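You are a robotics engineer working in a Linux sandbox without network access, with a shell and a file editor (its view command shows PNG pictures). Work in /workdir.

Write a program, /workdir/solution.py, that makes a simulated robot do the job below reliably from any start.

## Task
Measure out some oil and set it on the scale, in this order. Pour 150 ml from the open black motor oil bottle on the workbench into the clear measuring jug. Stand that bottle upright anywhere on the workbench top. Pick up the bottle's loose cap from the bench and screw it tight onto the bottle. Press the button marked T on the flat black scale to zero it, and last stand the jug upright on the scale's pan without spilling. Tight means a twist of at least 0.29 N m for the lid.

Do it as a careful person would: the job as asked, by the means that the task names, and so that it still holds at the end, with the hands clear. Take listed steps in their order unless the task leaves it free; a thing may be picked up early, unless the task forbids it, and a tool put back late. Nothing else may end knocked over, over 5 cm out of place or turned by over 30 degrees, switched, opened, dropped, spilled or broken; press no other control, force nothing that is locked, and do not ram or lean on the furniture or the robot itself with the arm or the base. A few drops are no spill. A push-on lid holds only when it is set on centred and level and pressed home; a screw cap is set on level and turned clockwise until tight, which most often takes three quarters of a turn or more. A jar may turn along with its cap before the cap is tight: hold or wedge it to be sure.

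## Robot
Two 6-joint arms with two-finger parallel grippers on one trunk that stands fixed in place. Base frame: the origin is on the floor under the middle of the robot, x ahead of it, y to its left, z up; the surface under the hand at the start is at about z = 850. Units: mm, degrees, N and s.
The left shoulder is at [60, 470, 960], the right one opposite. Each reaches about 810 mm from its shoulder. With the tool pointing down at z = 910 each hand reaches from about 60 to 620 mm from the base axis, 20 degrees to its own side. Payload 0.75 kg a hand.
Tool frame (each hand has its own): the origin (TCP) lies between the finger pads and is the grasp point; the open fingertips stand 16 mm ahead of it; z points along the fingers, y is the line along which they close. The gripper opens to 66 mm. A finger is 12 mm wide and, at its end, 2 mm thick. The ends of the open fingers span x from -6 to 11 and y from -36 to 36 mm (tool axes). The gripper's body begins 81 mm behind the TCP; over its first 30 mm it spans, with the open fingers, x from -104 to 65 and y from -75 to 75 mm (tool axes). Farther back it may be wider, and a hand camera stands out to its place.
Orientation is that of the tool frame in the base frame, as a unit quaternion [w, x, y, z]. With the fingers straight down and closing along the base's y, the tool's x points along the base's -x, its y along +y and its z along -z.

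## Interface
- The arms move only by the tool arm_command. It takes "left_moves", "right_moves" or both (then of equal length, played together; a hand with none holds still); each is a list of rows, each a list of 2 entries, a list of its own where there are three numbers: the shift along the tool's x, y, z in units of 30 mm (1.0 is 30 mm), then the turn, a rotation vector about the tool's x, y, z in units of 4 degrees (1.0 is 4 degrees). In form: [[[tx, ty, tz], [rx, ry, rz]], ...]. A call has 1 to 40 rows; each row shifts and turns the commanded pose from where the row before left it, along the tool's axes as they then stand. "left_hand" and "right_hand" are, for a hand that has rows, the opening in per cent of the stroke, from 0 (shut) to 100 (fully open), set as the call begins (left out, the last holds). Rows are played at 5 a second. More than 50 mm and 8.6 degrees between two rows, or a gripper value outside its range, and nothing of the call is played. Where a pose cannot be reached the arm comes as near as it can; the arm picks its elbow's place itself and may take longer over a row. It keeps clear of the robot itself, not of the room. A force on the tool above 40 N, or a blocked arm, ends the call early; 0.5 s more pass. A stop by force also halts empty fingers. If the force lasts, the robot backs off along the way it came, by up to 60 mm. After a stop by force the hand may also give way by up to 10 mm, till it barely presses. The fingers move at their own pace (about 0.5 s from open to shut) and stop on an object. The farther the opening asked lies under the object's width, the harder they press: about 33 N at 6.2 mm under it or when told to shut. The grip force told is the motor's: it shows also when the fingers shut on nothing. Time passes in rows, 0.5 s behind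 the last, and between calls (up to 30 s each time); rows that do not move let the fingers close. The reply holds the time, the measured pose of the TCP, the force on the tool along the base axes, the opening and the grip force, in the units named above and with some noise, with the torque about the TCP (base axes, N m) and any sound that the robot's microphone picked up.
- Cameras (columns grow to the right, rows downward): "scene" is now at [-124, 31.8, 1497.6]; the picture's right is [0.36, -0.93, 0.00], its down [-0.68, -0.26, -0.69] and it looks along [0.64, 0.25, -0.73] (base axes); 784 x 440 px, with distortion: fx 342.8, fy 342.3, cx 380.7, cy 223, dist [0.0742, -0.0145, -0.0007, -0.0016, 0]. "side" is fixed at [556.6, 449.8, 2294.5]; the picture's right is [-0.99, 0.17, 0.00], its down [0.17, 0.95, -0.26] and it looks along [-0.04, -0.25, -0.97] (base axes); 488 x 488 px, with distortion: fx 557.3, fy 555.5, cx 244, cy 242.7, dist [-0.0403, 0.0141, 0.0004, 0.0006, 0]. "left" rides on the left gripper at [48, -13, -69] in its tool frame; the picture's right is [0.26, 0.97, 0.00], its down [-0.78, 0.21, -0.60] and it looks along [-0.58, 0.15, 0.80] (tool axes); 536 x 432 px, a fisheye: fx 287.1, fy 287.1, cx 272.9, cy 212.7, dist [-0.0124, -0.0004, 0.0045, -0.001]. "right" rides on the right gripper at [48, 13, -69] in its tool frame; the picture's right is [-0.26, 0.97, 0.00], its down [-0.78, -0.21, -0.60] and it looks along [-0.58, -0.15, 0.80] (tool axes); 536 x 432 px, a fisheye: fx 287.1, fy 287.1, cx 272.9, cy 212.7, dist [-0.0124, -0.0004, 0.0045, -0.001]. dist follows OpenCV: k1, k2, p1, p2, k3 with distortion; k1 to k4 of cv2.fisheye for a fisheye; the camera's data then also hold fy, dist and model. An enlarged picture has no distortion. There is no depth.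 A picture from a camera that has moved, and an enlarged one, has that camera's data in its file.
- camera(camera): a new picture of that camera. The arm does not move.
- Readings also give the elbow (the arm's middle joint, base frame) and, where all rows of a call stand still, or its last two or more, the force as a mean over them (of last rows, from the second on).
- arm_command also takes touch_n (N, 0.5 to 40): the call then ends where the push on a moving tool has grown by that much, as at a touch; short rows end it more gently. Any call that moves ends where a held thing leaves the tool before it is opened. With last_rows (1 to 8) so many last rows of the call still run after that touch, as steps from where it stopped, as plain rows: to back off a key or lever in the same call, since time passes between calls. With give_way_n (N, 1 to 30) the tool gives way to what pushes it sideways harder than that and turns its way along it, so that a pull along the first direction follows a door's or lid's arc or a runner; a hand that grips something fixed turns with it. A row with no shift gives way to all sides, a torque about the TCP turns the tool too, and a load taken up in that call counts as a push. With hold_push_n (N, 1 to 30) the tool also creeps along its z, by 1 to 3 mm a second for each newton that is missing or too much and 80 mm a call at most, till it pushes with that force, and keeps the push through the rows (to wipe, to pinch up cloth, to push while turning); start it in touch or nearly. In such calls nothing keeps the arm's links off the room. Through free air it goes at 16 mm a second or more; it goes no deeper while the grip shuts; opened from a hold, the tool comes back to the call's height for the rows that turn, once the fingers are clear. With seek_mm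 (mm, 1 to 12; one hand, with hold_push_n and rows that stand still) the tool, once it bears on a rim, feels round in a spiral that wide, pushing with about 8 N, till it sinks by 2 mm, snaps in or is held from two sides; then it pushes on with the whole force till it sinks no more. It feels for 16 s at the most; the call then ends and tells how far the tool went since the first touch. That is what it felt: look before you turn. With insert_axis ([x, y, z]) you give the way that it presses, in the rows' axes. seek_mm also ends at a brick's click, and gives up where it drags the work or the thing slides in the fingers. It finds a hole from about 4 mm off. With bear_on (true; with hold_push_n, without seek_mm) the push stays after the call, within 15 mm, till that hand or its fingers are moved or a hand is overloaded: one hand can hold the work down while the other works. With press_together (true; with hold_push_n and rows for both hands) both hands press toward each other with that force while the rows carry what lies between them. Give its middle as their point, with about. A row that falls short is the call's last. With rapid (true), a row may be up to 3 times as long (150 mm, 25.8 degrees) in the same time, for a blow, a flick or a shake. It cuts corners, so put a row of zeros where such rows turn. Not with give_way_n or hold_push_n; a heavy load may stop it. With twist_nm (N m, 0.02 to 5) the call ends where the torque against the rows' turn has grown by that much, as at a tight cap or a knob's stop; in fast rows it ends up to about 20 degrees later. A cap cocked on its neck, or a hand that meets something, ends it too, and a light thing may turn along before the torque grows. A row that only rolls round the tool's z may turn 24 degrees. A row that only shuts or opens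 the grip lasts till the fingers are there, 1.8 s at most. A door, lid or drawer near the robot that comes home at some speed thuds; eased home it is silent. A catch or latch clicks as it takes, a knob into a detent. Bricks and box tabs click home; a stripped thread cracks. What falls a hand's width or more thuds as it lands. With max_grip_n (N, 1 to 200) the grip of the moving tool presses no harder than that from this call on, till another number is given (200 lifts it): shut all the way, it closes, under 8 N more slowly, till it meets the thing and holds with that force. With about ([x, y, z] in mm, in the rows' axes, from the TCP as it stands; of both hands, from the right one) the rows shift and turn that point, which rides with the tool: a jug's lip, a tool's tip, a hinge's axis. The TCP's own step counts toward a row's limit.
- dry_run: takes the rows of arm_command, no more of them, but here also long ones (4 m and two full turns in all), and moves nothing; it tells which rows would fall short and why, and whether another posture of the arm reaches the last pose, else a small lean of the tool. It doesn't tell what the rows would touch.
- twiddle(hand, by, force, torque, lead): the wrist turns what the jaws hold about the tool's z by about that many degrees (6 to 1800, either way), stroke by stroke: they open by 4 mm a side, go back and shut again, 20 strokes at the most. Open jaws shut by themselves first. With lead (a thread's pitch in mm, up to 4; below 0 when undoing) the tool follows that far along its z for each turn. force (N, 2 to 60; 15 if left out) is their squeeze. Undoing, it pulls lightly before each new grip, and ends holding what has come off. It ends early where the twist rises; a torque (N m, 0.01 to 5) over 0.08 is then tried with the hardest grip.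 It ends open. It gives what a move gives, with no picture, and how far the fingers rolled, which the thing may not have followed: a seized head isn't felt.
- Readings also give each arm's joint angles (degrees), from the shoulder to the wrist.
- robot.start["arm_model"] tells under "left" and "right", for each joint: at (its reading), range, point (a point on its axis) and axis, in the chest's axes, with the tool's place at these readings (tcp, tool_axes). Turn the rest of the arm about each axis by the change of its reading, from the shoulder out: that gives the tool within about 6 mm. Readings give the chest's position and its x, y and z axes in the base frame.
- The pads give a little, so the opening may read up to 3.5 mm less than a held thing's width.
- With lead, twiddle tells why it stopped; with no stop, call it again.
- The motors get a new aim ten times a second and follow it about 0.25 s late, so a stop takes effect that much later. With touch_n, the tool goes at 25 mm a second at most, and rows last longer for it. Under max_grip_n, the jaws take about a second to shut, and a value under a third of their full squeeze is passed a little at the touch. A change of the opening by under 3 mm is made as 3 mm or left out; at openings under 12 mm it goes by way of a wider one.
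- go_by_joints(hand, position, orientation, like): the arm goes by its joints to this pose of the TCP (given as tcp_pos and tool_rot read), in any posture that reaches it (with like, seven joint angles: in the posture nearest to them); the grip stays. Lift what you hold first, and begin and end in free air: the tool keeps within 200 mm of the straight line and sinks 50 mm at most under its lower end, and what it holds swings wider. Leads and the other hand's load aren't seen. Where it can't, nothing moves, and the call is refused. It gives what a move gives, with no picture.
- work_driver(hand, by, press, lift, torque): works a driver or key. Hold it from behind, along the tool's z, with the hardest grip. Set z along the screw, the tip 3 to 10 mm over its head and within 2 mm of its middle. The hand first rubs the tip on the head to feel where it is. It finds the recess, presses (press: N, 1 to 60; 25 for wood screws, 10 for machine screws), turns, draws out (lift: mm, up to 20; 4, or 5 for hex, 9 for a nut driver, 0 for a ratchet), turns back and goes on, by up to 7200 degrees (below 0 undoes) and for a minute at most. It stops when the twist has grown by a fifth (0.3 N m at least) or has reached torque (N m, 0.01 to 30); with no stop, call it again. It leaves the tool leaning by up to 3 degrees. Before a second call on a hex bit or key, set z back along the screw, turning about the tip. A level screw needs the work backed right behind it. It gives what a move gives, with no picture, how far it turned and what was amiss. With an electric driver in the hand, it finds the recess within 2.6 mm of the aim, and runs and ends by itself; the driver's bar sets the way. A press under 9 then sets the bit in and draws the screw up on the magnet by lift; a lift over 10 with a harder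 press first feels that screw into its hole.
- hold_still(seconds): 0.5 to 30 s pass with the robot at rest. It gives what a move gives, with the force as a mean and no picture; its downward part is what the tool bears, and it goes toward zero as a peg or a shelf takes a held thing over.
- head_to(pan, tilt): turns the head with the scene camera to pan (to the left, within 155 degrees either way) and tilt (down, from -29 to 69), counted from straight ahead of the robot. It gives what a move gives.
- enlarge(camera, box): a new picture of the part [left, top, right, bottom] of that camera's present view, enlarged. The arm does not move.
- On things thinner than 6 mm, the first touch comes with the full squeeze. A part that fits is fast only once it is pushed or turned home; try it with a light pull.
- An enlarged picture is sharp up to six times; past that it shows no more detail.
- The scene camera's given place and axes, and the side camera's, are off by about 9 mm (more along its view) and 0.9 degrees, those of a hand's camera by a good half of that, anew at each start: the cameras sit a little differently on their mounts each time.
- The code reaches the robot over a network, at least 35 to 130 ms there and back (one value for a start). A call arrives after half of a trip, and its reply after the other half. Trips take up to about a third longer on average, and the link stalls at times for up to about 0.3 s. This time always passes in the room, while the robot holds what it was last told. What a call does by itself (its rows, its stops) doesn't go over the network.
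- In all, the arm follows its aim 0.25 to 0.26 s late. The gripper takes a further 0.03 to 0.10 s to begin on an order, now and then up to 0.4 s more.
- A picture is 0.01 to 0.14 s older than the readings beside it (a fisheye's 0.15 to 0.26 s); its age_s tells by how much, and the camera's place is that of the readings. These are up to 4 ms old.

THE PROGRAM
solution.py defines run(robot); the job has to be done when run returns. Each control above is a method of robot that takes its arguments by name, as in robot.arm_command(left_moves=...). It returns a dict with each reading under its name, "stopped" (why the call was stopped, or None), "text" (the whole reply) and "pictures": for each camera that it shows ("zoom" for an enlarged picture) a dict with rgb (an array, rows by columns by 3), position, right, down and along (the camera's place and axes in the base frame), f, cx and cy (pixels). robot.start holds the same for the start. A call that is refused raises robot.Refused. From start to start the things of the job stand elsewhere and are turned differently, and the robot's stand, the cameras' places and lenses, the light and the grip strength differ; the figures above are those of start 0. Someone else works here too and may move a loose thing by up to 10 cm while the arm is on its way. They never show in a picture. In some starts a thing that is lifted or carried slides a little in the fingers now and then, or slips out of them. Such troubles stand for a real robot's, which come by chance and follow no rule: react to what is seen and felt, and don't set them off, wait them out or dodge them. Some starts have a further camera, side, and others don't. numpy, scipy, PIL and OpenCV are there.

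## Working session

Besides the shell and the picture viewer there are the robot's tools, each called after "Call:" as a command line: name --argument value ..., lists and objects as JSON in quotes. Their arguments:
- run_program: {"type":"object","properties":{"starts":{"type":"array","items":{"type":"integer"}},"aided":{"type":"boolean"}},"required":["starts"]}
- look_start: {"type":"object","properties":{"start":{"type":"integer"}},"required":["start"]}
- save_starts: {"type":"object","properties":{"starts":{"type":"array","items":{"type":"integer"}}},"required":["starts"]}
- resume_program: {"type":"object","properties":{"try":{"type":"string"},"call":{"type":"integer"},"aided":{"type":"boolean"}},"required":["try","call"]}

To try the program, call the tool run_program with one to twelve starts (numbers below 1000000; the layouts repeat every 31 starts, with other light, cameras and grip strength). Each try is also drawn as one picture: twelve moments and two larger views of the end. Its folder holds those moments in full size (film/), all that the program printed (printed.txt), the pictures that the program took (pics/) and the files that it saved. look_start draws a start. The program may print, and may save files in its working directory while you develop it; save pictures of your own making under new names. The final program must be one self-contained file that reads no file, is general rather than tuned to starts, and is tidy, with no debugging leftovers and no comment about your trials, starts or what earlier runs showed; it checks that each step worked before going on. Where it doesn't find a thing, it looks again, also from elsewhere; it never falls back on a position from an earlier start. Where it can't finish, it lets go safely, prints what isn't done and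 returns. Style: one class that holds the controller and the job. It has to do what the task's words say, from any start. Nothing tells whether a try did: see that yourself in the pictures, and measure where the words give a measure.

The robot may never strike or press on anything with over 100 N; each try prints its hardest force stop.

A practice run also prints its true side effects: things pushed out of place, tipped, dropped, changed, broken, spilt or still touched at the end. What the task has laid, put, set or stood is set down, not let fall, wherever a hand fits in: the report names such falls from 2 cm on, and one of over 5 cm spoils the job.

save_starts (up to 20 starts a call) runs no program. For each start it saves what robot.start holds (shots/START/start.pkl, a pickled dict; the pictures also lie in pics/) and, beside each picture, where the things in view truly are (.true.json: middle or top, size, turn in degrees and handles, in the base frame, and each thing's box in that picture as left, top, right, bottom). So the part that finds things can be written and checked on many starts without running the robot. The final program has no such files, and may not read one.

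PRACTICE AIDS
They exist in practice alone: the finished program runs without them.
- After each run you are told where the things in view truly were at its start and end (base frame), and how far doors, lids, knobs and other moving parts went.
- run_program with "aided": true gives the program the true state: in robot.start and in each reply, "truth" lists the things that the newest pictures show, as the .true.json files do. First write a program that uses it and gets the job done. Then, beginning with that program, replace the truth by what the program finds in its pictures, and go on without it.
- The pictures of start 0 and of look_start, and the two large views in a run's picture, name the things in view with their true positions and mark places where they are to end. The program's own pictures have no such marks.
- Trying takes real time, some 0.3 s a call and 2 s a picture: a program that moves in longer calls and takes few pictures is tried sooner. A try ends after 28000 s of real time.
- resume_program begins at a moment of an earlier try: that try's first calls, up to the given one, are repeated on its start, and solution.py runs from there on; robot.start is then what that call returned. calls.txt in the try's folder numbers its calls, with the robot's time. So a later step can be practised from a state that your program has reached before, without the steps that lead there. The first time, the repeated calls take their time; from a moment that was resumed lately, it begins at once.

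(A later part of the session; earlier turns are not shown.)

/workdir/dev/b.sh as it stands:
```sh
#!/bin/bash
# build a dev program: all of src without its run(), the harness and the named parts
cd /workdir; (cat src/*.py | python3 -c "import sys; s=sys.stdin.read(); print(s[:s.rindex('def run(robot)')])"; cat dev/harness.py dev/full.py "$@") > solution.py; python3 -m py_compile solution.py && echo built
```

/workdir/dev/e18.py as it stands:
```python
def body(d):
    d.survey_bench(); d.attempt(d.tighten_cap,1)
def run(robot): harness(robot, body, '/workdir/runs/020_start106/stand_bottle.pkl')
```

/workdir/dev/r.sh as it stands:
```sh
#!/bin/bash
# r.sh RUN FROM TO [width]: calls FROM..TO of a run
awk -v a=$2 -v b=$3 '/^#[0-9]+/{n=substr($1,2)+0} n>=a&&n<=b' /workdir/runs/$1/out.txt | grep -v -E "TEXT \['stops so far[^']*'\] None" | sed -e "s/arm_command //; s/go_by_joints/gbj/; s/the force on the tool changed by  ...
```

```bash
cd /workdir && dev/b.sh dev/e18.py && cat src/40_things.py
```

```text
built


# ---------------------------------------------------------------- the things

def redness(rgb):
    rgb = blur(rgb, 0.8)
    return ((rgb[..., 0] - rgb[..., 1:].max(-1)) / (rgb.max(-1) + 25))[..., None]


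def log_colours(rgb):
    return blur(np.log(rgb + 20.0), 0.8)


def contrast(full):
    return lambda rise: np.linalg.norm(rise, axis=-1) / full


def jug_edges():
    """A tapered beaker with its spout toward -x and a flat hook of a handle toward +x."""
    wall = lathe([(0.1, 0), (48, 0), (48.8, 1.5), (JUG_RADIUS, JUG_HEIGHT),
                  (JUG_RADIUS - 1.5, JUG_HEIGHT), (JUG_RADIUS - 1.7, JUG_HEIGHT - 3)], 96)
    angles = np.arange(96) * 360 / 96
    spout = np.clip(1 - np.abs(angles - 180) / 36, 0, 1) ** 1.6
    rise = np.clip((wall[..., 2] - 107) / (JUG_HEIGHT - 107), 0, 1) ** 2
    wall += 14.3 * (spout * rise)[..., None] * level(angles)
    path = np.insert(finer([(57, 133), (80, 132), (90, 125), (93, 112), (92, 70), (89, 34)], 3),
                     1, 0, axis=1)
    normals = np.cross([0, 1, 0], unit(np.gradient(path, axis=0)))
    around = level(np.arange(16) * 22.5)
    handle = path[:, None] + 4.5 * around[:, :1] * normals[:, None] + 11 * around * [0, 1, 0]
    floor = lathe([(46.5, 1.5), (47, 2.5), (0.1, 2.5)], 96, 50)
    return np.concatenate([mesh_edges(part) for part in (wall, handle, floor)])


def scale_edges():
    """The rims of a flat slab, of its display and of its button, which lie toward -x."""
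    def rim(length, width, corner, z, count):
        return rounded([(length - 4, z - 0.5, width - 4, 0.1), (length, z, width, corner),
                        (0.1, z, 0.1, 0.1)], count, 200)

    parts = (rim(110, 85, 20, PAN_Z, 240), rim(12, 30, 0.5, PAN_Z, 64) + DISPLAY * [1, 1, 0],
             rim(9, 9, 9, BUTTON[2], 24) + BUTTON * [1, 1, 0])
    return np.concatenate([mesh_edges(part) for part in parts])


def lit_display(shades):
    """Whether a scale is much brighter at its display than around it."""
    spots = DISPLAY + level_grid((-9, 9), (-27, 27), 0, 3.0)
    return np.median(shades(spots)) > 1.6 * np.median(shades(spots + [32, 0, 0]))


def black_body(shades):
    """Whether a bottle is much darker below its shoulder than the bench round its foot."""
    around = level(np.arange(0, 360, 5))[None]
    body = around * [40, 12, 0] + UP * np.arange(120, 160, 5)[:, None, None]
    return np.percentile(shades(body), 30) < 0.8 * np.median(shades(around * [95, 70, 0]))


CAP_HEIGHT, CAP_TIGHT_Z = 22.0, 205.0
MOUTH_Z, MOUTH_RADIUS = 223.0, 16.6
JUG_HEIGHT, JUG_RADIUS = 145.0, 59.1
PAN_Z = 18.0
PAN, DISPLAY, BUTTON = np.array([[18, 0, PAN_Z], [-86, 0, PAN_Z], [-86, -55, PAN_Z + 3]])
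THINGS = {
    "cap": {"edges": mesh_edges(lathe([(0.1, 0), (19.8, 0), (19.8, 1.5), (19.4, 2), (19.3, 20.3),
                                       (18, CAP_HEIGHT), (0.1, CAP_HEIGHT)], 48)),
            "image": redness, "strength": lambda rise: -rise[..., 0] / 0.12,
            "faint": 0.15, "period": 1, "enough": 0.45},
    "bottle": {"edges": mesh_edges(rounded(
        [(0.1, 0, 0.1, 0.1), (53, 0, 24, 15), (56.5, 2, 27, 17), (58.1, 6, 28.5, 18.5),
         (58.1, 135, 28.5, 18.5), (57.7, 148, 27.8, 18.5), (54.3, 158, 26.8, 19.5),
         (43, 170, 23.7, 19.3), (30.3, 182, 22, 18), (19, 192, 18.8, 17), (16.5, 198, 16.5, 16.5),
         (16.6, 210, 16.6, 16.6), (16.2, 210, 16.2, 16.2), (16.2, 207, 16.2, 16.2)], 96)),
        "image": log_colours, "strength": contrast(0.12), "faint": 0.08, "period": 180,
        "enough": 0.52, "looks": black_body},
    "jug": {"edges": jug_edges(), "image": log_colours, "strength": contrast(0.06),
            "faint": 0.04, "period": 360, "enough": 0.46},
    "scale": {"edges": scale_edges(), "image": log_colours, "strength": contrast(0.12),
              "faint": 0.08, "period": 360, "enough": 0.45, "looks": lit_display}}
MOUTH = dict(THINGS["bottle"], edges=mesh_edges(lathe(
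    [(16.7, 205), (16.7, 210), (16.3, 210), (16.3, 199), (22, 197)])))
GRIPS = {"cap": (62, (33, 43)), "bottle": (66, (28, 43)), "jug": (38, (0.3, 12))}  # open, shut
FLAT_SIDES = (52, 62)
SOLIDS = {"cap": [(-20, 20, 20, 0, 22, 20)],
          "bottle": [(-58.5, 58.5, 29, 0, 165, 15), (-45, 45, 25, 0, 182, 18),
                     (-30, 30, 22, 0, 194, 18), (-20, 20, 20, 0, 230, 20)],
          "jug": [(-60, 60, 60, 0, 145, 60), (-74, 0, 20, 110, 145, 15), (0, 101, 12, 25, 140, 3)],
          "scale": [(-110, 110, 85, 0, 21, 15)]}


def refit(name, cam, pose):
    """The pose of a standing thing close to a guess, and how well it fits; 1 is enough."""
    thing = THINGS[name]
    pose, share = fit_outline(cam, thing, pose, [8, 8, 0, 0, 0, 6 * (thing["period"] > 1)])
    shades = blur(cam["rgb"].max(-1), 1.0)
    if "looks" in thing and not thing["looks"](
            lambda points: sample(shades, project(cam, placed(pose, points)))):
        share /= 2
    return pose, share / thing["enough"]


def locate(name, cam, guess, span=15.0):
    """Like refit, for a guess that is farther off and may be turned any way."""
    x, y, z = guess[0]
    found = search(cam, THINGS[name], (x - span, x + span), (y - span, y + span), 1.5, 1, z)
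    return refit(name, cam, found[0]) if found else (guess, 0.0)


# ---------------------------------------------------------------- room to move

def box_points(low, high, step=14.0):
    """Points on the faces of a box."""
    axes = [np.linspace(a, b, int(np.ceil(abs(b - a) / step)) + 1) for a, b in zip(low, high)]
    points = np.stack(np.meshgrid(*axes), -1).reshape(-1, 3)
    return points[((points == low) | (points == high)).any(1)]


def hand_points(opening):
    """Points on the gripper's body and both fingers, in the tool's axes."""
    parts = [((-29, 6, -74), (31, 30, -45)), ((-19, 4, -45), (22, 24, -28)),
             ((-11, 2, -28), (15, 16, -8)), ((-6, 0, -8), (11, 6, 16))]
    finger = np.concatenate([box_points(*part) for part in parts]) + [0, opening / 2, 0]
    body = [((-22, -76, -101), (22, 76, -74)), ((-116, -24, -139), (-38, 24, -97)),
            ((20, -30, -96), (65, 30, -69)), ((-42, -42, -235), (42, 42, -101))]
    return np.concatenate([finger, finger * [1, -1, 1]] + [box_points(*part) for part in body])


def solid_distance(pose, solid, points):
    """Distances to an upright block: its ends in x, half width, foot, top and corner radius."""
    start, end, width, foot, top, corner = solid
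    d = (np.abs(local(pose, points) - [(start + end) / 2, 0, (foot + top) / 2])
         - [(end - start) / 2 - corner, width - corner, (top - foot) / 2])
    side = np.linalg.norm(np.maximum(d[:, :2], 0), axis=1) + np.minimum(d[:, :2].max(1), 0) - corner
    return (np.hypot(np.maximum(side, 0), np.maximum(d[:, 2], 0))
            + np.minimum(np.maximum(side, d[:, 2]), 0))


@functools.cache
def thing_points(name):
    """Points all over a thing, in its own axes."""
    points = THINGS[name]["edges"][:, 0]
    return points[np.unique((points / 12).round(), axis=0, return_index=True)[1]]


def pour_pose(way, tilt):
    """The bottle, rolled to its right by this tilt, on a way that ends with its lip over the jug."""
    jug, heading, lift = way
    axes = turn([0, 0, heading]) @ turn([tilt, 0, 0])
    heights = np.array([263, 261, 229, 188, 180]) + lift * np.array([1, 0.8, 0.45, 0.22, 0])
    lip = (jug + level(heading + 90) * np.interp(tilt, [0, 30, 55], [180, 102, 24])
           + UP * np.interp(tilt, [0, 30, 55, 80, 100], heights))
    return lip - axes @ [0, -MOUTH_RADIUS, MOUTH_Z], axes


SIDE_GRASP = np.array([-5.0, 0.0, 110.0]), tool_axes(0, 90)
HOLD_GRASP = np.array([-22.0, 0.0, 120.0]), tool_axes(0, 90)
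FINGERTIP = np.array([2.5, 0.0, 16.0])
SAFE_Z, HOVER = BENCH_Z + 295, 52.0
OPEN_HAND = hand_points(66)
HAND_WITH_BOTTLE = np.concatenate([OPEN_HAND, local(SIDE_GRASP, thing_points("bottle"))])


def neck_grasps(radial):
    """Grips on the bottle's neck, for an arm that comes along this heading in the bottle's axes."""
    return [(UP * (216 - 0.04 * lean), tool_axes(radial + aside, lean))
            for lean in (0, 15, 30, 45) for aside in (0, -30, 30, -60, 60)]


def cap_grasps(radial, leans=(0,)):
    return [(UP * (2 + level(lean) @ [16, 11, 0]), tool_axes(radial + aside, lean))
            for lean in leans for aside in sorted(range(-160, 161, 20), key=abs)]


def rim_grasps(radial):
    """Pinches on the jug's wall, well away from its handle and its spout."""
    grasps = []
    for lean, aside, side in itertools.product((0, 20, 32, 42),
                                               (0, 20, -20, 40, -40, 60, -60, 90, -90), (1, -1)):
        around = radial + aside + 90 * side
        if 32 < abs(wrap(around)) < 135:
            depth = 13 - 0.003 * lean ** 2
            axes = turn(4 * level(around + 90)) @ tool_axes(radial + aside, lean)
            grasps.append((level(around) * (JUG_RADIUS - 0.8 - 0.07 * depth)
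                           + UP * (JUG_HEIGHT - depth), axes))
    return grasps
```

Call:
resume_program --try "020_start106" --call 169 --aided true

```text
start 106: the program ran to its end; ended at 455 s after 172 calls; force stops 0; side effects: none; picture: runs/030_start106/film.png
truly, at the start (base frame, mm): motor oil bottle middle [437.0, 499.0, 961.0], turned 116.0 degrees; measuring jug middle [366.0, 196.0, 922.0], turned 5.0 degrees; parts scale tare button middle [264.0, -95.0, 869.0], slid to -0.0 (shut 0.0, open 2.0); parts scale pan top [368.0, -40.0, 868.0], turned -90.0 degrees; lid middle [300.0, 320.0, 861.0], turned -90.0 degrees; spare purple pack release button middle [553.0, -652.0, 892.0], slid to -0.0 (shut 0.0, open 3.0); battery terminal clamp middle [582.0, -408.0, 859.0], turned -98.0 degrees; terminal clamp bolt middle [581.0, -388.0, 861.0], turned to -0.0 degrees (shut 0.0, open 720.0); red box flap middle [577.0, -390.0, 851.0], turned -90.0 degrees; round cream release button middle [624.0, -386.0, 900.0], slid to -0.0 (shut 0.0, open 4.0); plastic tag middle [531.0, -269.0, 851.0], turned -90.0 degrees; spare purple pack middle [600.0, -645.0, 875.0], turned -82.0 degrees
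truly, at the end (base frame, mm): motor oil bottle middle [282.0, 159.0, 961.0], turned -111.0 degrees; measuring jug middle [421.0, 136.0, 922.0], turned 42.0 degrees; workbench top top [730.0, -170.0, 850.0], turned -90.0 degrees; parts scale tare button middle [264.0, -95.0, 869.0], slid to -0.0 (shut 0.0, open 2.0); parts scale pan top [368.0, -40.0, 868.0], turned -90.0 degrees; vice jaw middle [220.0, 710.0, 920.0], slid to 0.0 (shut 0.0, open 80.0); vice screw bar middle [145.0, 710.0, 896.0], turned to 0.0 degrees (shut 0.0, open 200.0); spare purple pack release button middle [553.0, -652.0, 892.0], slid to -0.0 (shut 0.0, open 3.0); spare cover bolt middle [530.0, 590.0, 863.0], turned -90.0 degrees
truly, parts that move: parts scale tare button slides from 0 (shut) to 2 (open) mm: -0 at the start, -0 to -0 on the way, -0 at the end; spare purple pack release button slides from 0 (shut) to 3 (open) mm: -0 at the start, -0 to -0 on the way, -0 at the end; terminal clamp bolt turns from 0 (shut) to 720 (open) degrees: -0 at the start, -0 to -0 on the way, -0 at the end; round cream release button slides from 0 (shut) to 4 (open) mm: -0 at the start, -0 to -0 on the way, -0 at the end; vice jaw slides from 0 (shut) to 80 (open) mm: 0 at the start, 0 to 0 on the way, 0 at the end; vice screw bar turns from 0 (shut) to 200 (open) degrees: 0 at the start, 0 to 0 on the way, 0 at the end; purple battery pack release button slides from 0 (shut) to 3 (open) mm: -0 at the start, -0 to -0 on the way, -0 at the end; black card end turns from 0 (shut) to 150 (open) degrees: 0 at the start, 0 to 0 on the way, 0 at the end
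```

```bash
cd /workdir && dev/r.sh 030_start106 0 400 200
```

```text
=== STEP tighten_cap t 236.0 real 2
 ~ refit bottle head fit=1.48 moved=0.2,0.7 at [420.2 298. ]
 > find bottle [420.2 298. 850. ] 143.7
 > cap_on_neck None
 ~ refit cap head fit=1.74 moved=0.1,0.0 at [301.6 314.4]
 > find cap [301.6 314.4 850. ] 0.0
 ~ refit bottle head fit=1.47 moved=0.1,0.0 at [420.1 298. ]
 > find bottle [420.1 298. 850. ] 143.7
 ~ refit jug head fit=1.52 moved=1.0,0.6 at [350.9 189.9]
 > find jug [350.9 189.9 850. ] 4.7
 ~ refit scale head fit=1.49 moved=2.2,0.1 at [350.7 -44.1]
 > find scale [350.7 -44.1 850. ] -0.1
#8 t=239.7 l n=1 {left_hand: 100.0} p=[ 273.9 619.3 1197.4] q=[-34.5 -12.4 76.2 -3.6 117.1 -1.5] F=[-3.9, -3.5, -6.9] M=[0.22, -0.2, 0.07] o=65.9 g=0.0
#9 t=241.8 gbj l n=0 p=[ 419.4 300. 1139.8] q=[ 26.3 11.6 59.3 -3.6 111. -1.6] F=[-14.4, 9.1, -11.4] M=[0.16, 0.4, -0.02] o=65.9 g=0.0
#10 t=242.7 l n=1 p=[ 420.4 296.3 1117.4] q=[ 26.7 9.4 66.7 -3.8 104.1 -1.3] F=[17.5, -8.4, 11.2] M=[0.13, 0.4, -0.06] o=65.9 g=0.1
 ~ refit bottle head fit=1.51 moved=0.5,1.1 at [419.8 297.6]
 ~ refit bottle hand fit=1.23 moved=1.6,0.4 at [420.7 298.8]
 > look_down_at bottle [420.7 298.8 850. ] 144.4
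#14 t=245.1 l n=2 p=[ 419.8 297.8 1101.4] q=[ 26.4 8.3 71.4 -3.4 100.5 -1.1] F=[16.8, -8.2, 9.5] M=[0.28, 0.35, 0.0] o=65.9 g=0.1
#15 t=246.1 l n=2 p=[ 421. 300. 1090.] q=[26.4 8.1 73.9 -4. 98.4 -0.5] F=[16.7, -7.9, 8.4] M=[0.07, 0.45, -0.06] o=65.9 g=0.1
#16 t=247.2 l n=2 p=[ 419.6 299.3 1076.1] q=[26.4 7.8 77. -3.7 95.9 -0.4] F=[16.3, -8.2, 8.3] M=[0.25, 0.37, 0.01] o=65.9 g=0.0
#17 t=248.2 l n=2 p=[ 421. 298.5 1068. ] q=[26.4 7.5 78.9 -3.6 93.6 -0.5] F=[15.2, -7.6, 8.3] M=[0.26, 0.32, 0.1] o=65.9 g=0.0
#18 t=249.0 l n=1 p=[ 421.6 297.8 1065.9] q=[26.3 7.6 79.1 -3.5 93.4 -0.9] F=[-1.0, 0.5, 3.1] M=[-0.09, 0.01, 0.02] o=65.9 g=0.0
#19 t=251.0 l n=6 {left_hand: 0.0} p=[ 422. 298. 1064.8] q=[26.3 7.7 79.2 -3.5 93.2 -0.8] F=[10.2, -5.8, 15.4] M=[0.09, 0.5, 0.04] o=33.5 g=20.1
#20 t=252.2 l n=3 p=[ 421.2 298.3 1079.6] q=[26.3 8.3 75.6 -3.5 96.9 -0.9] F=[-15.5, 7.4, -14.7] M=[-0.14, -0.46, 0.01] o=32.7 g=21.2
 > check_held bottle at [417.8 297.8 863.1] tilt 0.4 tcp-in-thing [ -1. -1.6 216.5]
#22 t=258.1 l n=25 p=[ 429.5 627.7 1079.5] q=[-22.7 8.9 74.9 -3.1 97.3 21.7] F=[-15.7, -6.8, -13.1] M=[0.07, -0.25, -0.03] o=32.7 g=21.2
#23 t=258.9 l n=1 p=[ 430. 628.5 1082. ] q=[-22.8 8.9 74.3 -3.2 97.6 22.3] F=[-2.7, -1.9, -13.6] M=[0.21, -0.43, -0.05] o=32.7 g=21.6
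 > check_held bottle at [428.6 625.9 864. ] tilt 0.5 tcp-in-thing [ -1.5 0.1 218. ]
#25 t=260.3 l n=2 p=[ 430. 628.2 1073.2] q=[-22.4 8.9 76. -3.8 96.1 22.8] F=[18.7, 9.0, 4.5] M=[-0.26, 0.38, -0.02] o=32.7 g=20.7
#26 t=261.1 l n=1 p=[ 429.9 627.1 1076.2] q=[-22.3 8.5 76.1 -3.8 96. 22.8] F=[13.5, 7.1, -1.1] M=[-0.04, 0.28, 0.07] o=32.7 g=21.3
#27 t=262.9 l n=6 p=[ 428.3 626.4 1067.9] q=[-22.3 7.9 78.4 -3.8 94.1 22.6] F=[16.3, 6.8, 8.0] M=[-0.06, 0.52, 0.09] o=32.7 g=21.4
#28 t=264.1 l n=3 p=[ 428. 626.3 1067.9] q=[-22.3 7.8 78.6 -3.7 93.9 22.6] F=[6.4, 1.9, 2.5] M=[-0.03, 0.29, 0.01] o=32.7 g=21.0
#29 t=265.7 l n=4 {left_hand: 100.0} p=[ 428.1 626.5 1068.3] q=[-22.3 7.7 78.5 -3.7 94. 22.6] F=[-7.8, -3.0, -7.6] M=[0.03, -0.3, -0.02] o=65.6 g=0.0
#30 t=267.1 l n=4 p=[ 427.1 625.9 1092.8] q=[-22.4 8. 73.5 -3.6 98.6 22.2] F=[-13.5, -6.4, -10.1] M=[0.23, -0.34, 0.02] o=65.6 g=0.0
#31 t=268.5 l n=4 p=[ 427.6 626.6 1144.1] q=[-22.3 11.1 59.1 -3.9 110.1 22.4] F=[-16.2, -5.5, -14.3] M=[0.15, -0.36, -0.07] o=65.6 g=0.1
#32 t=269.8 gbj l n=0 p=[ 280.2 622.5 1194.2] q=[-34.1 -11.3 75.7 -3.7 116.6 -1.2] F=[10.4, 5.5, 9.8] M=[0.21, -0.38, -0.01] o=65.6 g=0.0
 ~ refit bottle head fit=1.43 moved=3.0,0.4 at [426.3 624.1]
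 > find bottle [426.3 624.1 850. ] -144.6
 > put_bottle_at (DONE, {mot: ([424.0, 632.0, 961.0], -147.0, 0), mea: ([366.0, 196.0, 922.0], 5.0, 0), lid: ([300.0, 320.0, 861.0], -90.0, 0)})
#35 t=272.2 l n=1 {left_hand: 93.93939393939394} p=[ 278.8 622.2 1193.9] q=[-34.3 -11.4 75.9 -3.7 116.8 -1.4] F=[9.7, 6.4, 10.1] M=[0.17, -0.22, 0.01] o=61.8 g=0.1
#36 t=274.5 gbj l n=0 p=[ 305.3 313.5 1138.7] q=[ 33.6 -10.4 86.2 -3.7 105.9 98.6] F=[10.1, -5.4, 10.5] M=[0.24, 0.39, 0.01] o=61.8 g=0.0
#37 t=277.1 l n=10 p=[301.9 313.3 929.2] q=[ 33.8 -8.4 125.2 -3.5 62.5 99. ] F=[2.5, 0.1, 6.7] M=[0.2, 0.31, -0.01] o=61.8 g=0.0
#38 t=278.1 l n=2 p=[301.3 313.4 918.4] q=[ 34.2 -7. 126.1 -3.8 61. 99. ] F=[1.7, -1.7, 7.0] M=[0.22, 0.41, 0.1] o=61.8 g=0.0
 ~ refit cap head fit=1.77 moved=0.2,0.0 at [301.5 314.2]
 ~ refit cap hand fit=1.56 moved=1.2,0.0 at [300.9 315.2]
 > look_down_at cap [300.9 315.2 850. ] 0.0
#42 t=280.8 l n=2 p=[300.3 315.8 902.8] q=[ 33.7 -5.8 128.2 -3.7 57.5 98.6] F=[1.2, -2.1, 6.4] M=[0.32, 0.3, 0.03] o=61.8 g=0.1
#43 t=281.8 l n=2 p=[300.6 315.2 890.7] q=[ 33.7 -3.9 128.9 -3.4 55.5 98.5] F=[1.1, -1.7, 6.8] M=[0.27, 0.3, 0.01] o=61.8 g=0.2
#44 t=282.8 l n=2 p=[301.4 315.6 879.1] q=[ 33.8 -2.6 130. -3.9 52.8 98.6] F=[1.9, 0.0, 7.3] M=[0.21, 0.4, 0.05] o=61.8 g=0.0
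#45 t=283.8 l n=2 p=[300.4 314.1 867.8] q=[ 34.2 -0.9 130.8 -3.9 50.6 99.1] F=[3.0, -1.0, 7.0] M=[0.18, 0.4, 0.03] o=61.8 g=0.0
#46 t=285.9 l n=6 {left_hand: 0.0} p=[300. 313.8 867. ] q=[ 34.1 -0.9 130.9 -3.6 50.4 98.8] F=[2.3, -3.5, 7.4] M=[0.38, 0.42, 0.05] o=37.8 g=20.3
#47 t=287.3 l n=4 p=[301.7 313.7 891.3] q=[ 33.9 -3.7 128.4 -3.6 55.9 98.9] F=[-2.0, -1.1, -9.9] M=[-0.23, -0.36, 0.01] o=37.8 g=21.0
#48 t=291.1 l n=16 p=[ 296.8 312.7 1146. ] q=[ 34.7 -12.3 86.6 -3.7 105.9 99.1] F=[-9.9, 5.3, -12.4] M=[-0.25, -0.33, -0.01] o=37.8 g=20.9
#49 t=293.1 gbj l n=0 p=[ 405.1 621.5 1140. ] q=[-23. 6.4 66.4 -3.6 108.2 157.1] F=[-15.3, -7.2, -13.1] M=[0.1, -0.06, -0.01] o=37.8 g=21.6
#50 t=293.9 l n=1 p=[ 405.9 624. 1120. ] q=[-23.3 5.1 71.9 -3.7 103.4 157.3] F=[16.5, 7.6, 10.2] M=[-0.22, 0.27, -0.06] o=37.8 g=20.8
 ~ part [ 401.2 622.7 1102.9] 0.61
 ~ part [425.9 623.7 850.7] 0.73
 ~ part [431.8 623.2 849.8] 0.57
 ~ part [427.3 627. 850. ] 0.42
 ~ part [424.5 627.3 850.1] 0.45
 ~ part [424.7 625. 849.8] 0.52
 ~ part [426.9 620.9 850. ] 0.53
 ~ part [428.2 622.1 850.2] 0.45
#53 t=296.8 l n=5 p=[ 429.2 626.3 1104.5] q=[-22.2 9. 69.9 -3.7 101.3 158.5] F=[-15.7, -5.9, -9.4] M=[-0.23, 0.32, -0.03] o=37.8 g=20.9
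#54 t=297.9 l n=2 p=[ 430.4 624.3 1094.3] q=[-21.8 8.6 72.3 -4. 99.2 158.6] F=[17.3, 7.6, 9.8] M=[-0.26, 0.35, -0.04] o=37.8 g=20.7
#55 t=299.2 l n=4 p=[ 431.1 624.5 1083.1] q=[-22. 8.3 75. -3.4 96.7 158.6] F=[18.4, 6.0, 9.0] M=[-0.05, 0.4, 0.09] o=37.8 g=20.9
#56 t=300.6 l n=4 p=[ 429.5 624.2 1076.3] q=[-22.1 7.6 77.1 -3.4 95. 158.6] F=[11.2, 5.0, 10.0] M=[-0.34, 0.02, -0.01] o=37.8 g=20.8
#57 t=311.2 l n=36 {twist_nm: 0.15, hold_push_n: 10} p=[ 425. 625.7 1071.5] q=[-22.4 5.1 81.3 -3.7 90.9 -20.9] F=[-4.1, -0.5, 18.1] M=[-0.18, -0.47, 0.09] o=37.8 g=21.3
#58 t=312.5 l n=3 p=[ 426.2 625.1 1072.2] q=[-22.4 5.1 81.3 -3.4 90.6 -21.3] F=[8.5, 3.0, -2.6] M=[-0.02, 0.47, -0.03] o=37.8 g=21.5
#59 t=314.1 l n=4 {left_hand: 100.0} p=[ 425.6 624.7 1075.9] q=[-22.4 4.6 81.3 -3.4 90.5 -21.3] F=[8.0, 3.5, 1.2] M=[-0.29, 0.36, 0.01] o=65.9 g=0.0
#60 t=315.5 l n=4 p=[ 424.8 624.6 1099.9] q=[-22.4 5.1 76. -3.4 95.5 -21.6] F=[-13.5, -6.8, -10.7] M=[0.24, -0.35, 0.02] o=65.9 g=0.1
#61 t=316.7 l n=3 p=[ 425.2 624.6 1144.9] q=[-22.4 7.7 63.8 -3.4 105.2 -21.3] F=[-13.9, -6.3, -13.4] M=[0.22, -0.3, 0.0] o=65.9 g=0.0
#62 t=317.9 gbj l n=0 p=[ 280.3 622.3 1194.3] q=[-34.2 -11. 75.5 -3.6 117. -2.2] F=[10.2, 5.6, 10.5] M=[0.13, -0.41, -0.11] o=65.9 g=0.1
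 ~ refit bottle head fit=1.35 moved=5.3,1.6 at [430.8 625.8]
 > find bottle [430.8 625.8 850. ] 33.8
 > cap_on_neck 204.45169446101522
 > start_cap (DONE, {mot: ([427.0, 632.0, 961.0], -149.0, 0), mea: ([366.0, 196.0, 922.0], 5.0, 0), lid: ([427.0, 632.0, 1067.0], -153.0, 0)})
 ~ refit bottle head fit=1.40 moved=0.1,0.0 at [430.8 625.7]
 > find bottle [430.8 625.7 850. ] 33.9
 ~ refit jug head fit=1.53 moved=0.4,0.3 at [351. 189.4]
 > find jug [351. 189.4 850. ] 5.0
 ~ refit scale head fit=1.46 moved=0.1,0.1 at [350.7 -44. ]
 > find scale [350.7 -44. 850. ] -0.1
#69 t=321.0 l n=1 {left_hand: 57.57575757575757} p=[ 278.3 622. 1193.7] q=[-34.3 -11.3 75.9 -3.7 117. -1.9] F=[7.7, 3.7, 4.1] M=[0.2, -0.24, -0.07] o=37.8 g=0.2
#70 t=323.1 gbj l n=0 p=[ 391.7 232.9 1139.9] q=[ 34.7 14.4 55.4 0.4 112.5 -9.6] F=[-15.3, 11.1, -13.1] M=[0.1, 0.06, 0.04] o=37.8 g=0.0
#71 t=324.7 l n=5 p=[ 389. 230. 1034.1] q=[ 35.3 9.5 82.7 0.1 88.7 -11. ] F=[14.6, -8.8, 5.8] M=[0.12, 0.36, 0.07] o=37.8 g=0.1
 ~ refit jug head fit=1.53 moved=0.0,0.0 at [351. 189.4]
 ~ refit jug hand fit=1.22 moved=3.6,0.3 at [354.6 189.6]
 > look_down_at jug [354.6 189.6 850. ] 5.3
#75 t=327.3 l n=2 p=[ 394.4 230.8 1016.6] q=[ 34.7 10.5 84.8 0.2 85.7 -11.6] F=[2.2, -3.3, 7.0] M=[0.35, 0.29, 0.06] o=37.8 g=0.1
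#76 t=328.3 l n=2 p=[ 394.2 231.2 1005.2] q=[ 34.7 10.6 86.8 0.2 83.6 -11.7] F=[2.5, -2.4, 6.9] M=[0.35, 0.29, 0.02] o=37.8 g=0.1
#77 t=329.3 l n=2 p=[394.6 230. 993.4] q=[ 34.7 11.2 88.3 0.4 81.5 -12.2] F=[2.5, -2.2, 6.1] M=[0.32, 0.31, 0.01] o=37.8 g=0.1
#78 t=330.3 l n=2 p=[394.2 230.9 982. ] q=[ 34.6 11.7 89.9 0.5 79.9 -12.1] F=[3.0, -2.6, 6.9] M=[0.22, 0.41, 0.0] o=37.8 g=0.0
#79 t=332.3 l n=6 {left_hand: 0.0} p=[394.4 231.3 980.7] q=[ 34.5 11.6 90.2 0.5 79.5 -12.3] F=[3.8, -4.1, 9.3] M=[0.31, 0.46, 0.0] o=3.5 g=21.0
#80 t=333.6 l n=3 p=[394. 232.1 996.7] q=[ 34.6 11.3 87.5 0.3 82.9 -12. ] F=[-0.9, -0.1, -10.7] M=[-0.24, -0.41, 0.01] o=3.5 g=20.7
 > check_held jug at [353.6 192.7 866.5] tilt 0.8 tcp-in-thing [ 45.1 36.8 129.5]
#82 t=336.9 l n=11 p=[411.5 184.7 998.3] q=[38.1 17.1 79. 0.9 82.1 30.4] F=[-13.4, 12.6, -7.4] M=[-0.03, -0.1, -0.01] o=3.5 g=20.4
 > check_held jug at [400.9 124.9 872.5] tilt 0.6 tcp-in-thing [ 49.6 33.2 126.3]
#84 t=338.3 l n=3 p=[414.3 184.5 983.3] q=[38.1 18.7 79.4 0.5 81.1 29. ] F=[-0.2, -1.3, 2.7] M=[0.27, 0.25, 0.06] o=3.5 g=20.8
#85 t=339.9 l n=5 p=[416. 182.9 980.8] q=[38. 18.5 80.2 0.6 79.5 28.8] F=[6.4, -5.6, 19.6] M=[0.42, 0.62, 0.0] o=3.5 g=21.2
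#86 t=341.2 l n=3 p=[417.7 181.7 985. ] q=[38. 18.1 80.1 0.7 79.1 28.4] F=[0.0, 0.4, -9.7] M=[0.06, -0.1, 0.05] o=3.8 g=21.2
#87 t=342.8 l n=4 {left_hand: 45.45454545454545} p=[417.5 181.6 989. ] q=[38. 17.6 80. 0.7 79. 28.4] F=[2.6, -2.4, -4.0] M=[0.22, 0.21, -0.01] o=29.7 g=0.2
#88 t=344.2 l n=4 p=[ 417. 181.5 1019.8] q=[38.1 16.5 75.7 0.7 83.7 28.6] F=[-1.5, 1.2, -10.5] M=[-0.25, -0.33, -0.05] o=29.7 g=0.0
#89 t=346.4 l n=8 p=[ 416.5 181.9 1145.3] q=[ 38.1 23.9 39.6 1. 113. 31.1] F=[-19.1, 15.4, -16.8] M=[-0.1, -0.34, 0.02] o=29.7 g=0.1
#90 t=348.7 gbj l n=0 p=[ 279.8 622.3 1194.2] q=[-34.3 -11.1 75.6 -3.5 117. -1.4] F=[10.7, 7.1, 10.3] M=[0.2, -0.39, 0.01] o=29.7 g=0.0
 ~ refit jug head fit=1.33 moved=6.5,3.8 at [410.2 120.4]
 > find jug [410.2 120.4 850. ] 47.6
 > put_jug_at (DONE, {mot: ([427.0, 632.0, 961.0], -149.0, 0), mea: ([421.0, 136.0, 922.0], 42.0, 0), lid: ([427.0, 632.0, 1067.0], -153.0, 0)})
#93 t=353.4 l n=1 {left_hand: 100.0} p=[ 278.3 622.3 1193.5] q=[-34.5 -11.2 75.8 -3.5 117.1 -1.5] F=[10.9, 5.3, 9.3] M=[0.16, -0.23, 0.01] o=65.6 g=0.0
#94 t=354.6 gbj l n=0 p=[ 427.9 625.6 1139.5] q=[-22.3 11.8 58.9 -3.6 110.7 -1.7] F=[-14.7, -6.6, -11.4] M=[-0.2, 0.4, -0.01] o=65.6 g=0.2
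#95 t=355.4 l n=1 p=[ 432.4 625.8 1117.1] q=[-22. 10.6 65.1 -3.7 105. -1.6] F=[18.0, 7.4, 9.7] M=[-0.2, 0.28, 0.01] o=65.6 g=0.1
 ~ refit bottle head fit=1.37 moved=0.0,0.1 at [430.8 625.7]
 ~ refit bottle hand fit=0.93 moved=0.7,1.0 at [430.2 625.3]
 > look_down_at bottle [430.2 625.3 850. ] 32.8
#99 t=357.9 l n=2 p=[ 429.2 624.3 1105. ] q=[-22. 8.6 70.3 -3.7 101. -2.1] F=[18.2, 6.6, 9.8] M=[-0.08, 0.44, 0.14] o=65.6 g=0.0
#100 t=358.7 l n=1 p=[ 429.6 625.6 1101.1] q=[-22.2 8.5 71.2 -3.6 100.1 -2.7] F=[3.2, 0.5, 7.9] M=[-0.13, 0.41, 0.07] o=65.6 g=0.0
#101 t=359.7 l n=2 p=[ 430.3 625.8 1090.2] q=[-22.2 8.7 73. -3.6 98.7 -2.7] F=[3.8, 0.4, 7.7] M=[-0.21, 0.39, 0.01] o=65.6 g=0.2
#102 t=360.7 l n=2 p=[ 430.2 626. 1076.4] q=[-22.2 8.6 75.9 -3.6 96.3 -2.7] F=[18.6, 6.6, 8.4] M=[-0.14, 0.43, 0.03] o=65.6 g=0.0
#103 t=361.8 l n=2 p=[ 429.5 625.5 1065.8] q=[-22.2 7.9 78.7 -3.6 93.7 -2.7] F=[17.6, 7.1, 7.9] M=[-0.05, 0.43, -0.05] o=65.6 g=0.1
#104 t=363.8 l n=6 {left_hand: 0.0} p=[ 429.3 625.4 1065.7] q=[-22.2 7.9 78.8 -3.6 93.6 -2.7] F=[12.3, 5.3, 3.5] M=[-0.06, 0.33, -0.01] o=38.1 g=20.6
#105 t=365.0 l n=3 p=[ 428.7 624.7 1079.1] q=[-22.2 8.2 75.8 -3.5 96.6 -2.7] F=[-17.4, -5.7, -13.7] M=[0.18, -0.41, -0.05] o=38.1 g=20.9
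#106 t=365.8 l n=1 p=[ 430.5 625.3 1082.2] q=[-22.1 8.8 74.4 -3.6 97.5 -2.7] F=[-15.7, -7.0, -15.4] M=[0.11, -0.43, -0.01] o=38.1 g=20.8
 > check_held bottle at [430.6 625.5 866.5] tilt 0.2 tcp-in-thing [ -0.7 0.1 215.7]
#108 t=374.2 l n=37 p=[ 292.2 152.3 1078.4] q=[ 55.1 7.2 77.3 -3.9 96.5 111.2] F=[-9.6, 14.0, -13.9] M=[-0.29, -0.36, -0.05] o=38.1 g=20.8
#109 t=375.1 l n=1 p=[ 289.3 152.2 1080. ] q=[ 55.2 6.8 77.5 -3.5 96.5 111.4] F=[12.2, -15.9, 4.3] M=[0.42, 0.18, -0.01] o=38.1 g=20.8
#110 t=375.9 l n=1 p=[ 287.7 153. 1082.6] q=[ 55.4 6.2 77.8 -3.5 96.4 111.5] F=[8.4, -14.3, 2.2] M=[0.15, -0.05, 0.09] o=38.1 g=21.2
 > check_held bottle at [294. 154.9 861.1] tilt 1.3 tcp-in-thing [ -1.2 1. 221.6]
#112 t=377.0 l n=1 p=[ 287.8 153.7 1081.4] q=[ 54.7 6.2 78.1 -2.4 96.2 112.7] F=[1.7, -5.5, 4.2] M=[0.43, 0.17, -0.02] o=38.1 g=20.7
#113 t=378.8 l n=6 p=[ 289.4 153.9 1066.3] q=[ 54.4 6.2 81. -2.2 93.5 113. ] F=[8.0, -13.0, 3.8] M=[0.45, 0.19, -0.01] o=38.1 g=20.1
#114 t=379.8 l n=2 p=[ 289. 154.5 1064.9] q=[ 54.5 6.2 81.3 -2.2 93.4 113. ] F=[8.8, -9.7, 4.3] M=[0.25, 0.31, 0.01] o=38.1 g=20.8
#115 t=381.0 l n=3 p=[ 286.1 153.7 1063.8] q=[ 54.9 5.5 82.4 -2.3 92.3 113.1] F=[9.4, -12.9, 10.3] M=[0.52, 0.62, 0.05] o=37.8 g=21.0
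#116 t=382.2 l n=3 p=[ 286.1 153.7 1063.8] q=[ 54.9 5.5 82.4 -2.4 92.2 113.2] F=[6.1, -8.2, 6.7] M=[0.42, 0.57, 0.02] o=37.8 g=20.7
#117 t=384.0 l n=4 {left_hand: 100.0} p=[ 285.6 153.3 1064. ] q=[ 54.9 5.4 82.4 -2.2 92.2 113.2] F=[3.0, -3.6, 2.1] M=[0.27, 0.07, -0.01] o=65.9 g=0.1
#118 t=385.4 l n=4 p=[ 285.5 153.2 1088.9] q=[ 54.9 5.6 77.5 -2.2 96.6 113. ] F=[-9.3, 12.6, -9.3] M=[-0.29, -0.28, 0.01] o=65.9 g=0.0
#119 t=386.8 l n=4 p=[ 286.3 153.7 1145.1] q=[ 54.8 8.8 62.2 -2.1 109.3 113.4] F=[-9.8, 13.3, -13.0] M=[-0.27, -0.3, -0.03] o=65.9 g=0.1
#120 t=389.3 gbj l n=0 p=[ 279.7 622.2 1194. ] q=[-34.3 -11.4 75.9 -3.6 116.6 -1.3] F=[10.8, 6.6, 9.9] M=[0.15, -0.31, -0.04] o=65.9 g=0.0
 ~ refit bottle head fit=1.33 moved=3.1,1.5 at [286.1 153.6]
 > find bottle [286.1 153.6 850. ] 68.4
 > put_bottle_at (DONE, {mot: ([285.0, 159.0, 961.0], -111.0, 0), mea: ([421.0, 136.0, 922.0], 42.0, 0), lid: ([285.0, 159.0, 1067.0], -115.0, 0)})
 > ready_bottle (DONE, {mot: ([285.0, 159.0, 961.0], -111.0, 0), mea: ([421.0, 136.0, 922.0], 42.0, 0), lid: ([285.0, 159.0, 1067.0], -115.0, 0)})
#124 t=390.6 r n=1 {right_hand: 100.0} p=[ 268.6 -624.1 1194.2] q=[-34.9 -11.9 76.5 0. 116.7 0.3] F=[-0.1, 0.2, -0.4] M=[0.01, -0.01, -0.02] o=65.9 g=0.1
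#125 t=394.1 gbj r n=0 p=[ 252.5 58.1 1141.1] q=[ 69.3 4.3 106.9 10.4 -19.8 -0.2] F=[2.3, -0.8, 6.2] M=[-0.32, 0.1, 0.1] o=65.9 g=0.0
#126 t=395.4 r n=4 p=[ 276.4 134.1 1105.5] q=[ 69.5 21. 90.9 9.8 -21.4 0.7] F=[-6.1, -13.4, -0.3] M=[0.0, 0.01, -0.01] o=65.9 g=0.1
 ~ refit bottle head fit=1.55 moved=0.1,0.1 at [286. 153.6]
 ~ refit bottle hand fit=0.68 moved=2.8,0.0 at [285.6 150.9]
 > look_down_at bottle [286. 153.6 850. ] 68.2
#130 t=398.1 r n=3 p=[ 278. 133.7 1084.1] q=[ 69.5 22.7 92.8 10.1 -25.1 0.5] F=[1.2, 2.4, 5.6] M=[-0.3, 0.12, 0.08] o=65.9 g=0.1
#131 t=399.5 r n=4 p=[ 278.4 134. 1060.5] q=[ 69.4 24.7 94.3 9.4 -28.6 1.1] F=[1.7, 2.1, 6.2] M=[-0.33, 0.12, 0.1] o=65.9 g=0.0
#132 t=400.7 r n=3 p=[ 277.5 132. 1038.7] q=[ 69.4 26.5 96.1 8.8 -32.1 1.7] F=[0.7, 3.3, 5.8] M=[-0.31, 0.18, 0.02] o=65.9 g=0.1
#133 t=401.9 r n=3 p=[ 276.9 132.7 1015.9] q=[ 69.4 29. 97. 8.1 -35.4 2.6] F=[0.2, 2.4, 5.7] M=[-0.29, 0.15, -0.02] o=65.9 g=0.2
#134 t=403.1 r n=3 p=[277.9 133.9 990.8] q=[ 69.3 32. 97.3 7.6 -38.6 3.2] F=[1.0, 2.4, 5.0] M=[-0.32, 0.09, 0.1] o=65.9 g=0.0
#135 t=404.3 r n=3 p=[278.7 133.3 969.5] q=[ 69.3 34.4 97.7 7.6 -41.1 3. ] F=[-0.1, 2.3, 5.3] M=[-0.3, 0.12, 0.09] o=65.9 g=0.1
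#136 t=406.3 r n=6 {right_hand: 0.0} p=[277.9 133.5 968.8] q=[ 69.3 34.5 97.7 7.3 -41.3 2.8] F=[0.1, 4.2, 4.6] M=[-0.38, 0.22, 0.01] o=56.7 g=21.2
#137 t=407.5 r n=3 p=[277.6 133.5 968.9] q=[ 69.5 34.5 97.8 8. -41.3 2.3] F=[2.7, 2.0, -2.9] M=[0.26, -0.22, 0.05] o=56.7 g=20.6
 > hold_bottle (DONE, {mot: ([285.0, 158.0, 962.0], -111.0, 0), mea: ([421.0, 136.0, 922.0], 42.0, 0), lid: ([285.0, 158.0, 1067.0], -115.0, 0)})
#139 t=408.4 l n=1 {left_hand: 100.0} p=[ 276.6 621.5 1194.4] q=[-34.3 -11.6 76.1 -3.9 117.1 -1.5] F=[4.0, 2.0, 1.7] M=[0.03, -0.16, 0.01] o=65.9 g=0.1
#140 t=411.3 gbj l n=0 p=[ 286.4 155.9 1140.2] q=[ 55.4 9. 62.8 -3.7 109.6 158.7] F=[-8.8, 13.4, -9.8] M=[0.38, 0.21, 0.0] o=65.9 g=0.1
#141 t=412.1 l n=1 p=[ 285.7 153. 1120.9] q=[ 55.7 7.4 68.8 -3.7 104.2 158.9] F=[10.9, -14.1, 11.2] M=[0.26, 0.26, -0.02] o=65.9 g=0.1
 ~ part [ 285.5 152.5 1056.3] 0.65
 ~ part [ 285.5 152.5 1056.3] 0.65
 ~ part [ 285.5 152.6 1056.3] 0.64
 ~ part [ 285.5 152.6 1056.2] 0.64
 ~ part [ 285.5 152.6 1056.3] 0.64
 ~ part [ 285.5 152.5 1056.3] 0.65
 ~ part [ 285.5 152.5 1056.4] 0.65
#144 t=414.7 l n=3 p=[ 286.2 151.5 1100.5] q=[ 55.8 6.7 73.7 -3.7 99.8 159. ] F=[11.5, -14.9, 9.3] M=[0.41, 0.16, 0.06] o=65.9 g=0.0
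#145 t=415.7 l n=2 p=[ 284.4 153.9 1086.4] q=[ 55.8 5.7 77.7 -3.7 96.8 159. ] F=[10.1, -14.2, 8.7] M=[0.38, 0.13, 0.04] o=65.9 g=0.0
#146 t=416.7 l n=2 p=[ 285.9 152.3 1072.7] q=[ 55.8 5.6 80.5 -3.7 93.8 159. ] F=[4.2, -6.5, 6.8] M=[0.38, 0.19, 0.07] o=65.9 g=0.1
#147 t=417.5 l n=1 p=[ 285.5 152.5 1068.7] q=[ 55.8 5.9 80.9 -3.7 93.6 158.7] F=[0.8, -0.9, 3.9] M=[-0.3, -0.32, 0.01] o=65.9 g=0.1
#148 t=419.5 l n=6 {left_hand: 0.0} p=[ 285.8 153. 1067.8] q=[ 55.8 5.9 81. -3.8 93.7 158.7] F=[1.7, -0.2, 6.6] M=[-0.12, 0.1, -0.08] o=38.3 g=20.7
#149 t=420.7 l n=3 p=[ 285.7 153. 1067.8] q=[ 55.7 5.9 81. -3.8 93.7 158.6] F=[0.1, 0.5, -4.6] M=[0.07, -0.11, 0.0] o=38.3 g=21.3
#150 t=425.1 l n=40 {twist_nm: 0.15} p=[ 285.5 153. 1067.7] q=[55.7 5.9 81. -3.7 93.8 84.8] F=[-0.4, 2.3, -2.2] M=[-0.01, -0.06, -0.32] o=38.3 g=20.6
#150 TEXT [stopped in row 16 (left hand): the torque grew by the amount asked; the commanded pose is now the measured one] stopped in row 16 (left hand): the torque grew by the amount asked; the comma
#152 t=427.4 l n=1 p=[ 285.4 153.1 1067.5] q=[55.7 6. 81. -3.7 93.8 84.6] F=[-0.4, -0.2, -1.5] M=[0.23, 0.19, 0.25] o=38.3 g=21.1
#154 t=429.9 l n=1 p=[ 285.8 153.1 1067.4] q=[55.7 6. 81.1 -3.7 93.7 82.5] F=[1.2, -4.1, 3.1] M=[0.39, 0.27, 0.41] o=38.3 g=20.9
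#156 t=432.3 l n=1 p=[ 285.8 153.2 1067.2] q=[55.7 6. 81.1 -3.7 93.7 80.4] F=[4.2, -4.9, 5.9] M=[0.34, 0.31, 0.44] o=38.3 g=20.9
#158 t=434.6 l n=1 p=[ 285.9 153.2 1067.2] q=[55.7 6. 81.1 -3.7 93.7 78.2] F=[1.8, -2.2, 1.8] M=[0.15, 0.16, 0.51] o=38.3 g=20.6
 > turn_cap True
#160 t=437.4 l n=3 p=[ 286. 153.1 1067.2] q=[55.6 6. 81.1 -3.6 93.6 77.8] F=[-2.1, -0.9, -2.0] M=[0.07, 0.0, 0.5] o=38.3 g=21.2
#161 t=439.0 l n=4 {left_hand: 100.0} p=[ 286. 153. 1067.4] q=[55.6 6. 81.1 -3.6 93.6 76.4] F=[-4.2, 4.8, -4.8] M=[-0.14, -0.05, 0.05] o=65.9 g=0.0
#162 t=440.6 l n=4 p=[ 285.7 153.6 1089.2] q=[55.6 6.5 76.2 -3.6 98.4 76.4] F=[-9.2, 12.9, -9.8] M=[-0.28, -0.35, 0.02] o=65.9 g=0.0
#163 t=442.0 l n=4 p=[ 285.9 153.1 1145.2] q=[ 55.6 9.2 61.6 -3.7 109.8 76.1] F=[-8.6, 13.5, -13.1] M=[-0.38, -0.12, -0.06] o=65.9 g=0.0
#164 t=444.5 gbj l n=0 p=[ 279.3 622.2 1194.2] q=[-34.2 -11.3 75.8 -3.7 116.8 -1.8] F=[11.0, 5.9, 10.1] M=[0.19, -0.4, -0.01] o=65.9 g=0.0
#165 t=445.7 r n=3 p=[275.1 134.6 969.2] q=[ 69.6 34.5 97.8 7.4 -41.3 2.9] F=[0.5, 1.9, -2.1] M=[0.01, -0.05, -0.09] o=56.7 g=21.0
#166 t=447.5 r n=4 {right_hand: 100.0} p=[275.3 134.5 969.3] q=[ 69.6 34.4 97.8 7.5 -41.3 2.9] F=[1.6, 2.6, -2.5] M=[0.08, -0.13, 0.04] o=65.9 g=0.0
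#167 t=448.9 r n=4 p=[274.7 133.7 995.4] q=[ 69.6 31.2 97.5 7.6 -37.8 2.7] F=[-0.1, -0.4, -8.8] M=[0.3, -0.12, -0.05] o=65.9 g=0.1
#168 t=451.5 r n=10 p=[ 274.6 134. 1145.5] q=[ 69.7 18.4 86.8 12.5 -14.5 -2. ] F=[0.6, 0.8, -8.1] M=[0.24, -0.16, -0.04] o=65.9 g=0.0
#169 t=454.9 gbj r n=0 p=[ 278.4 -621.4 1190.8] q=[-36.4 -10.2 75.4 4.8 117.4 5.3] F=[0.7, 0.2, -6.7] M=[-0.1, -0.28, 0.02] o=65.9 g=0.1
 ~ refit bottle head fit=1.34 moved=2.8,0.3 at [283.3 154.3]
 > find bottle [283.3 154.3 850. ] 68.6
 > cap_on_neck 203.76106489037966
=== END tighten_cap True {mot: ([282.0, 159.0, 961.0], -111.0, 0), mea: ([421.0, 136.0, 922.0], 42.0, 0), par: ([350.0, -40.0, 859.0], -90.0, 0), lid: ([282.0, 159.0, 1066.0], 165.0, 0)}
=== BELIEF {bottle: ([283.3, 154.3, 850.0], 69), jug: ([410.2, 120.4, 850.0], 48), scale: ([350.7, -44.0, 850.0], 0)}
SNAP tighten_cap at call 172
```

```bash
cd /workdir && echo "def run(robot): harness(robot, lambda d: d.work())" > dev/e19.py && dev/b.sh dev/e19.py && cp -r src src_ctx6
```

```text
built
```

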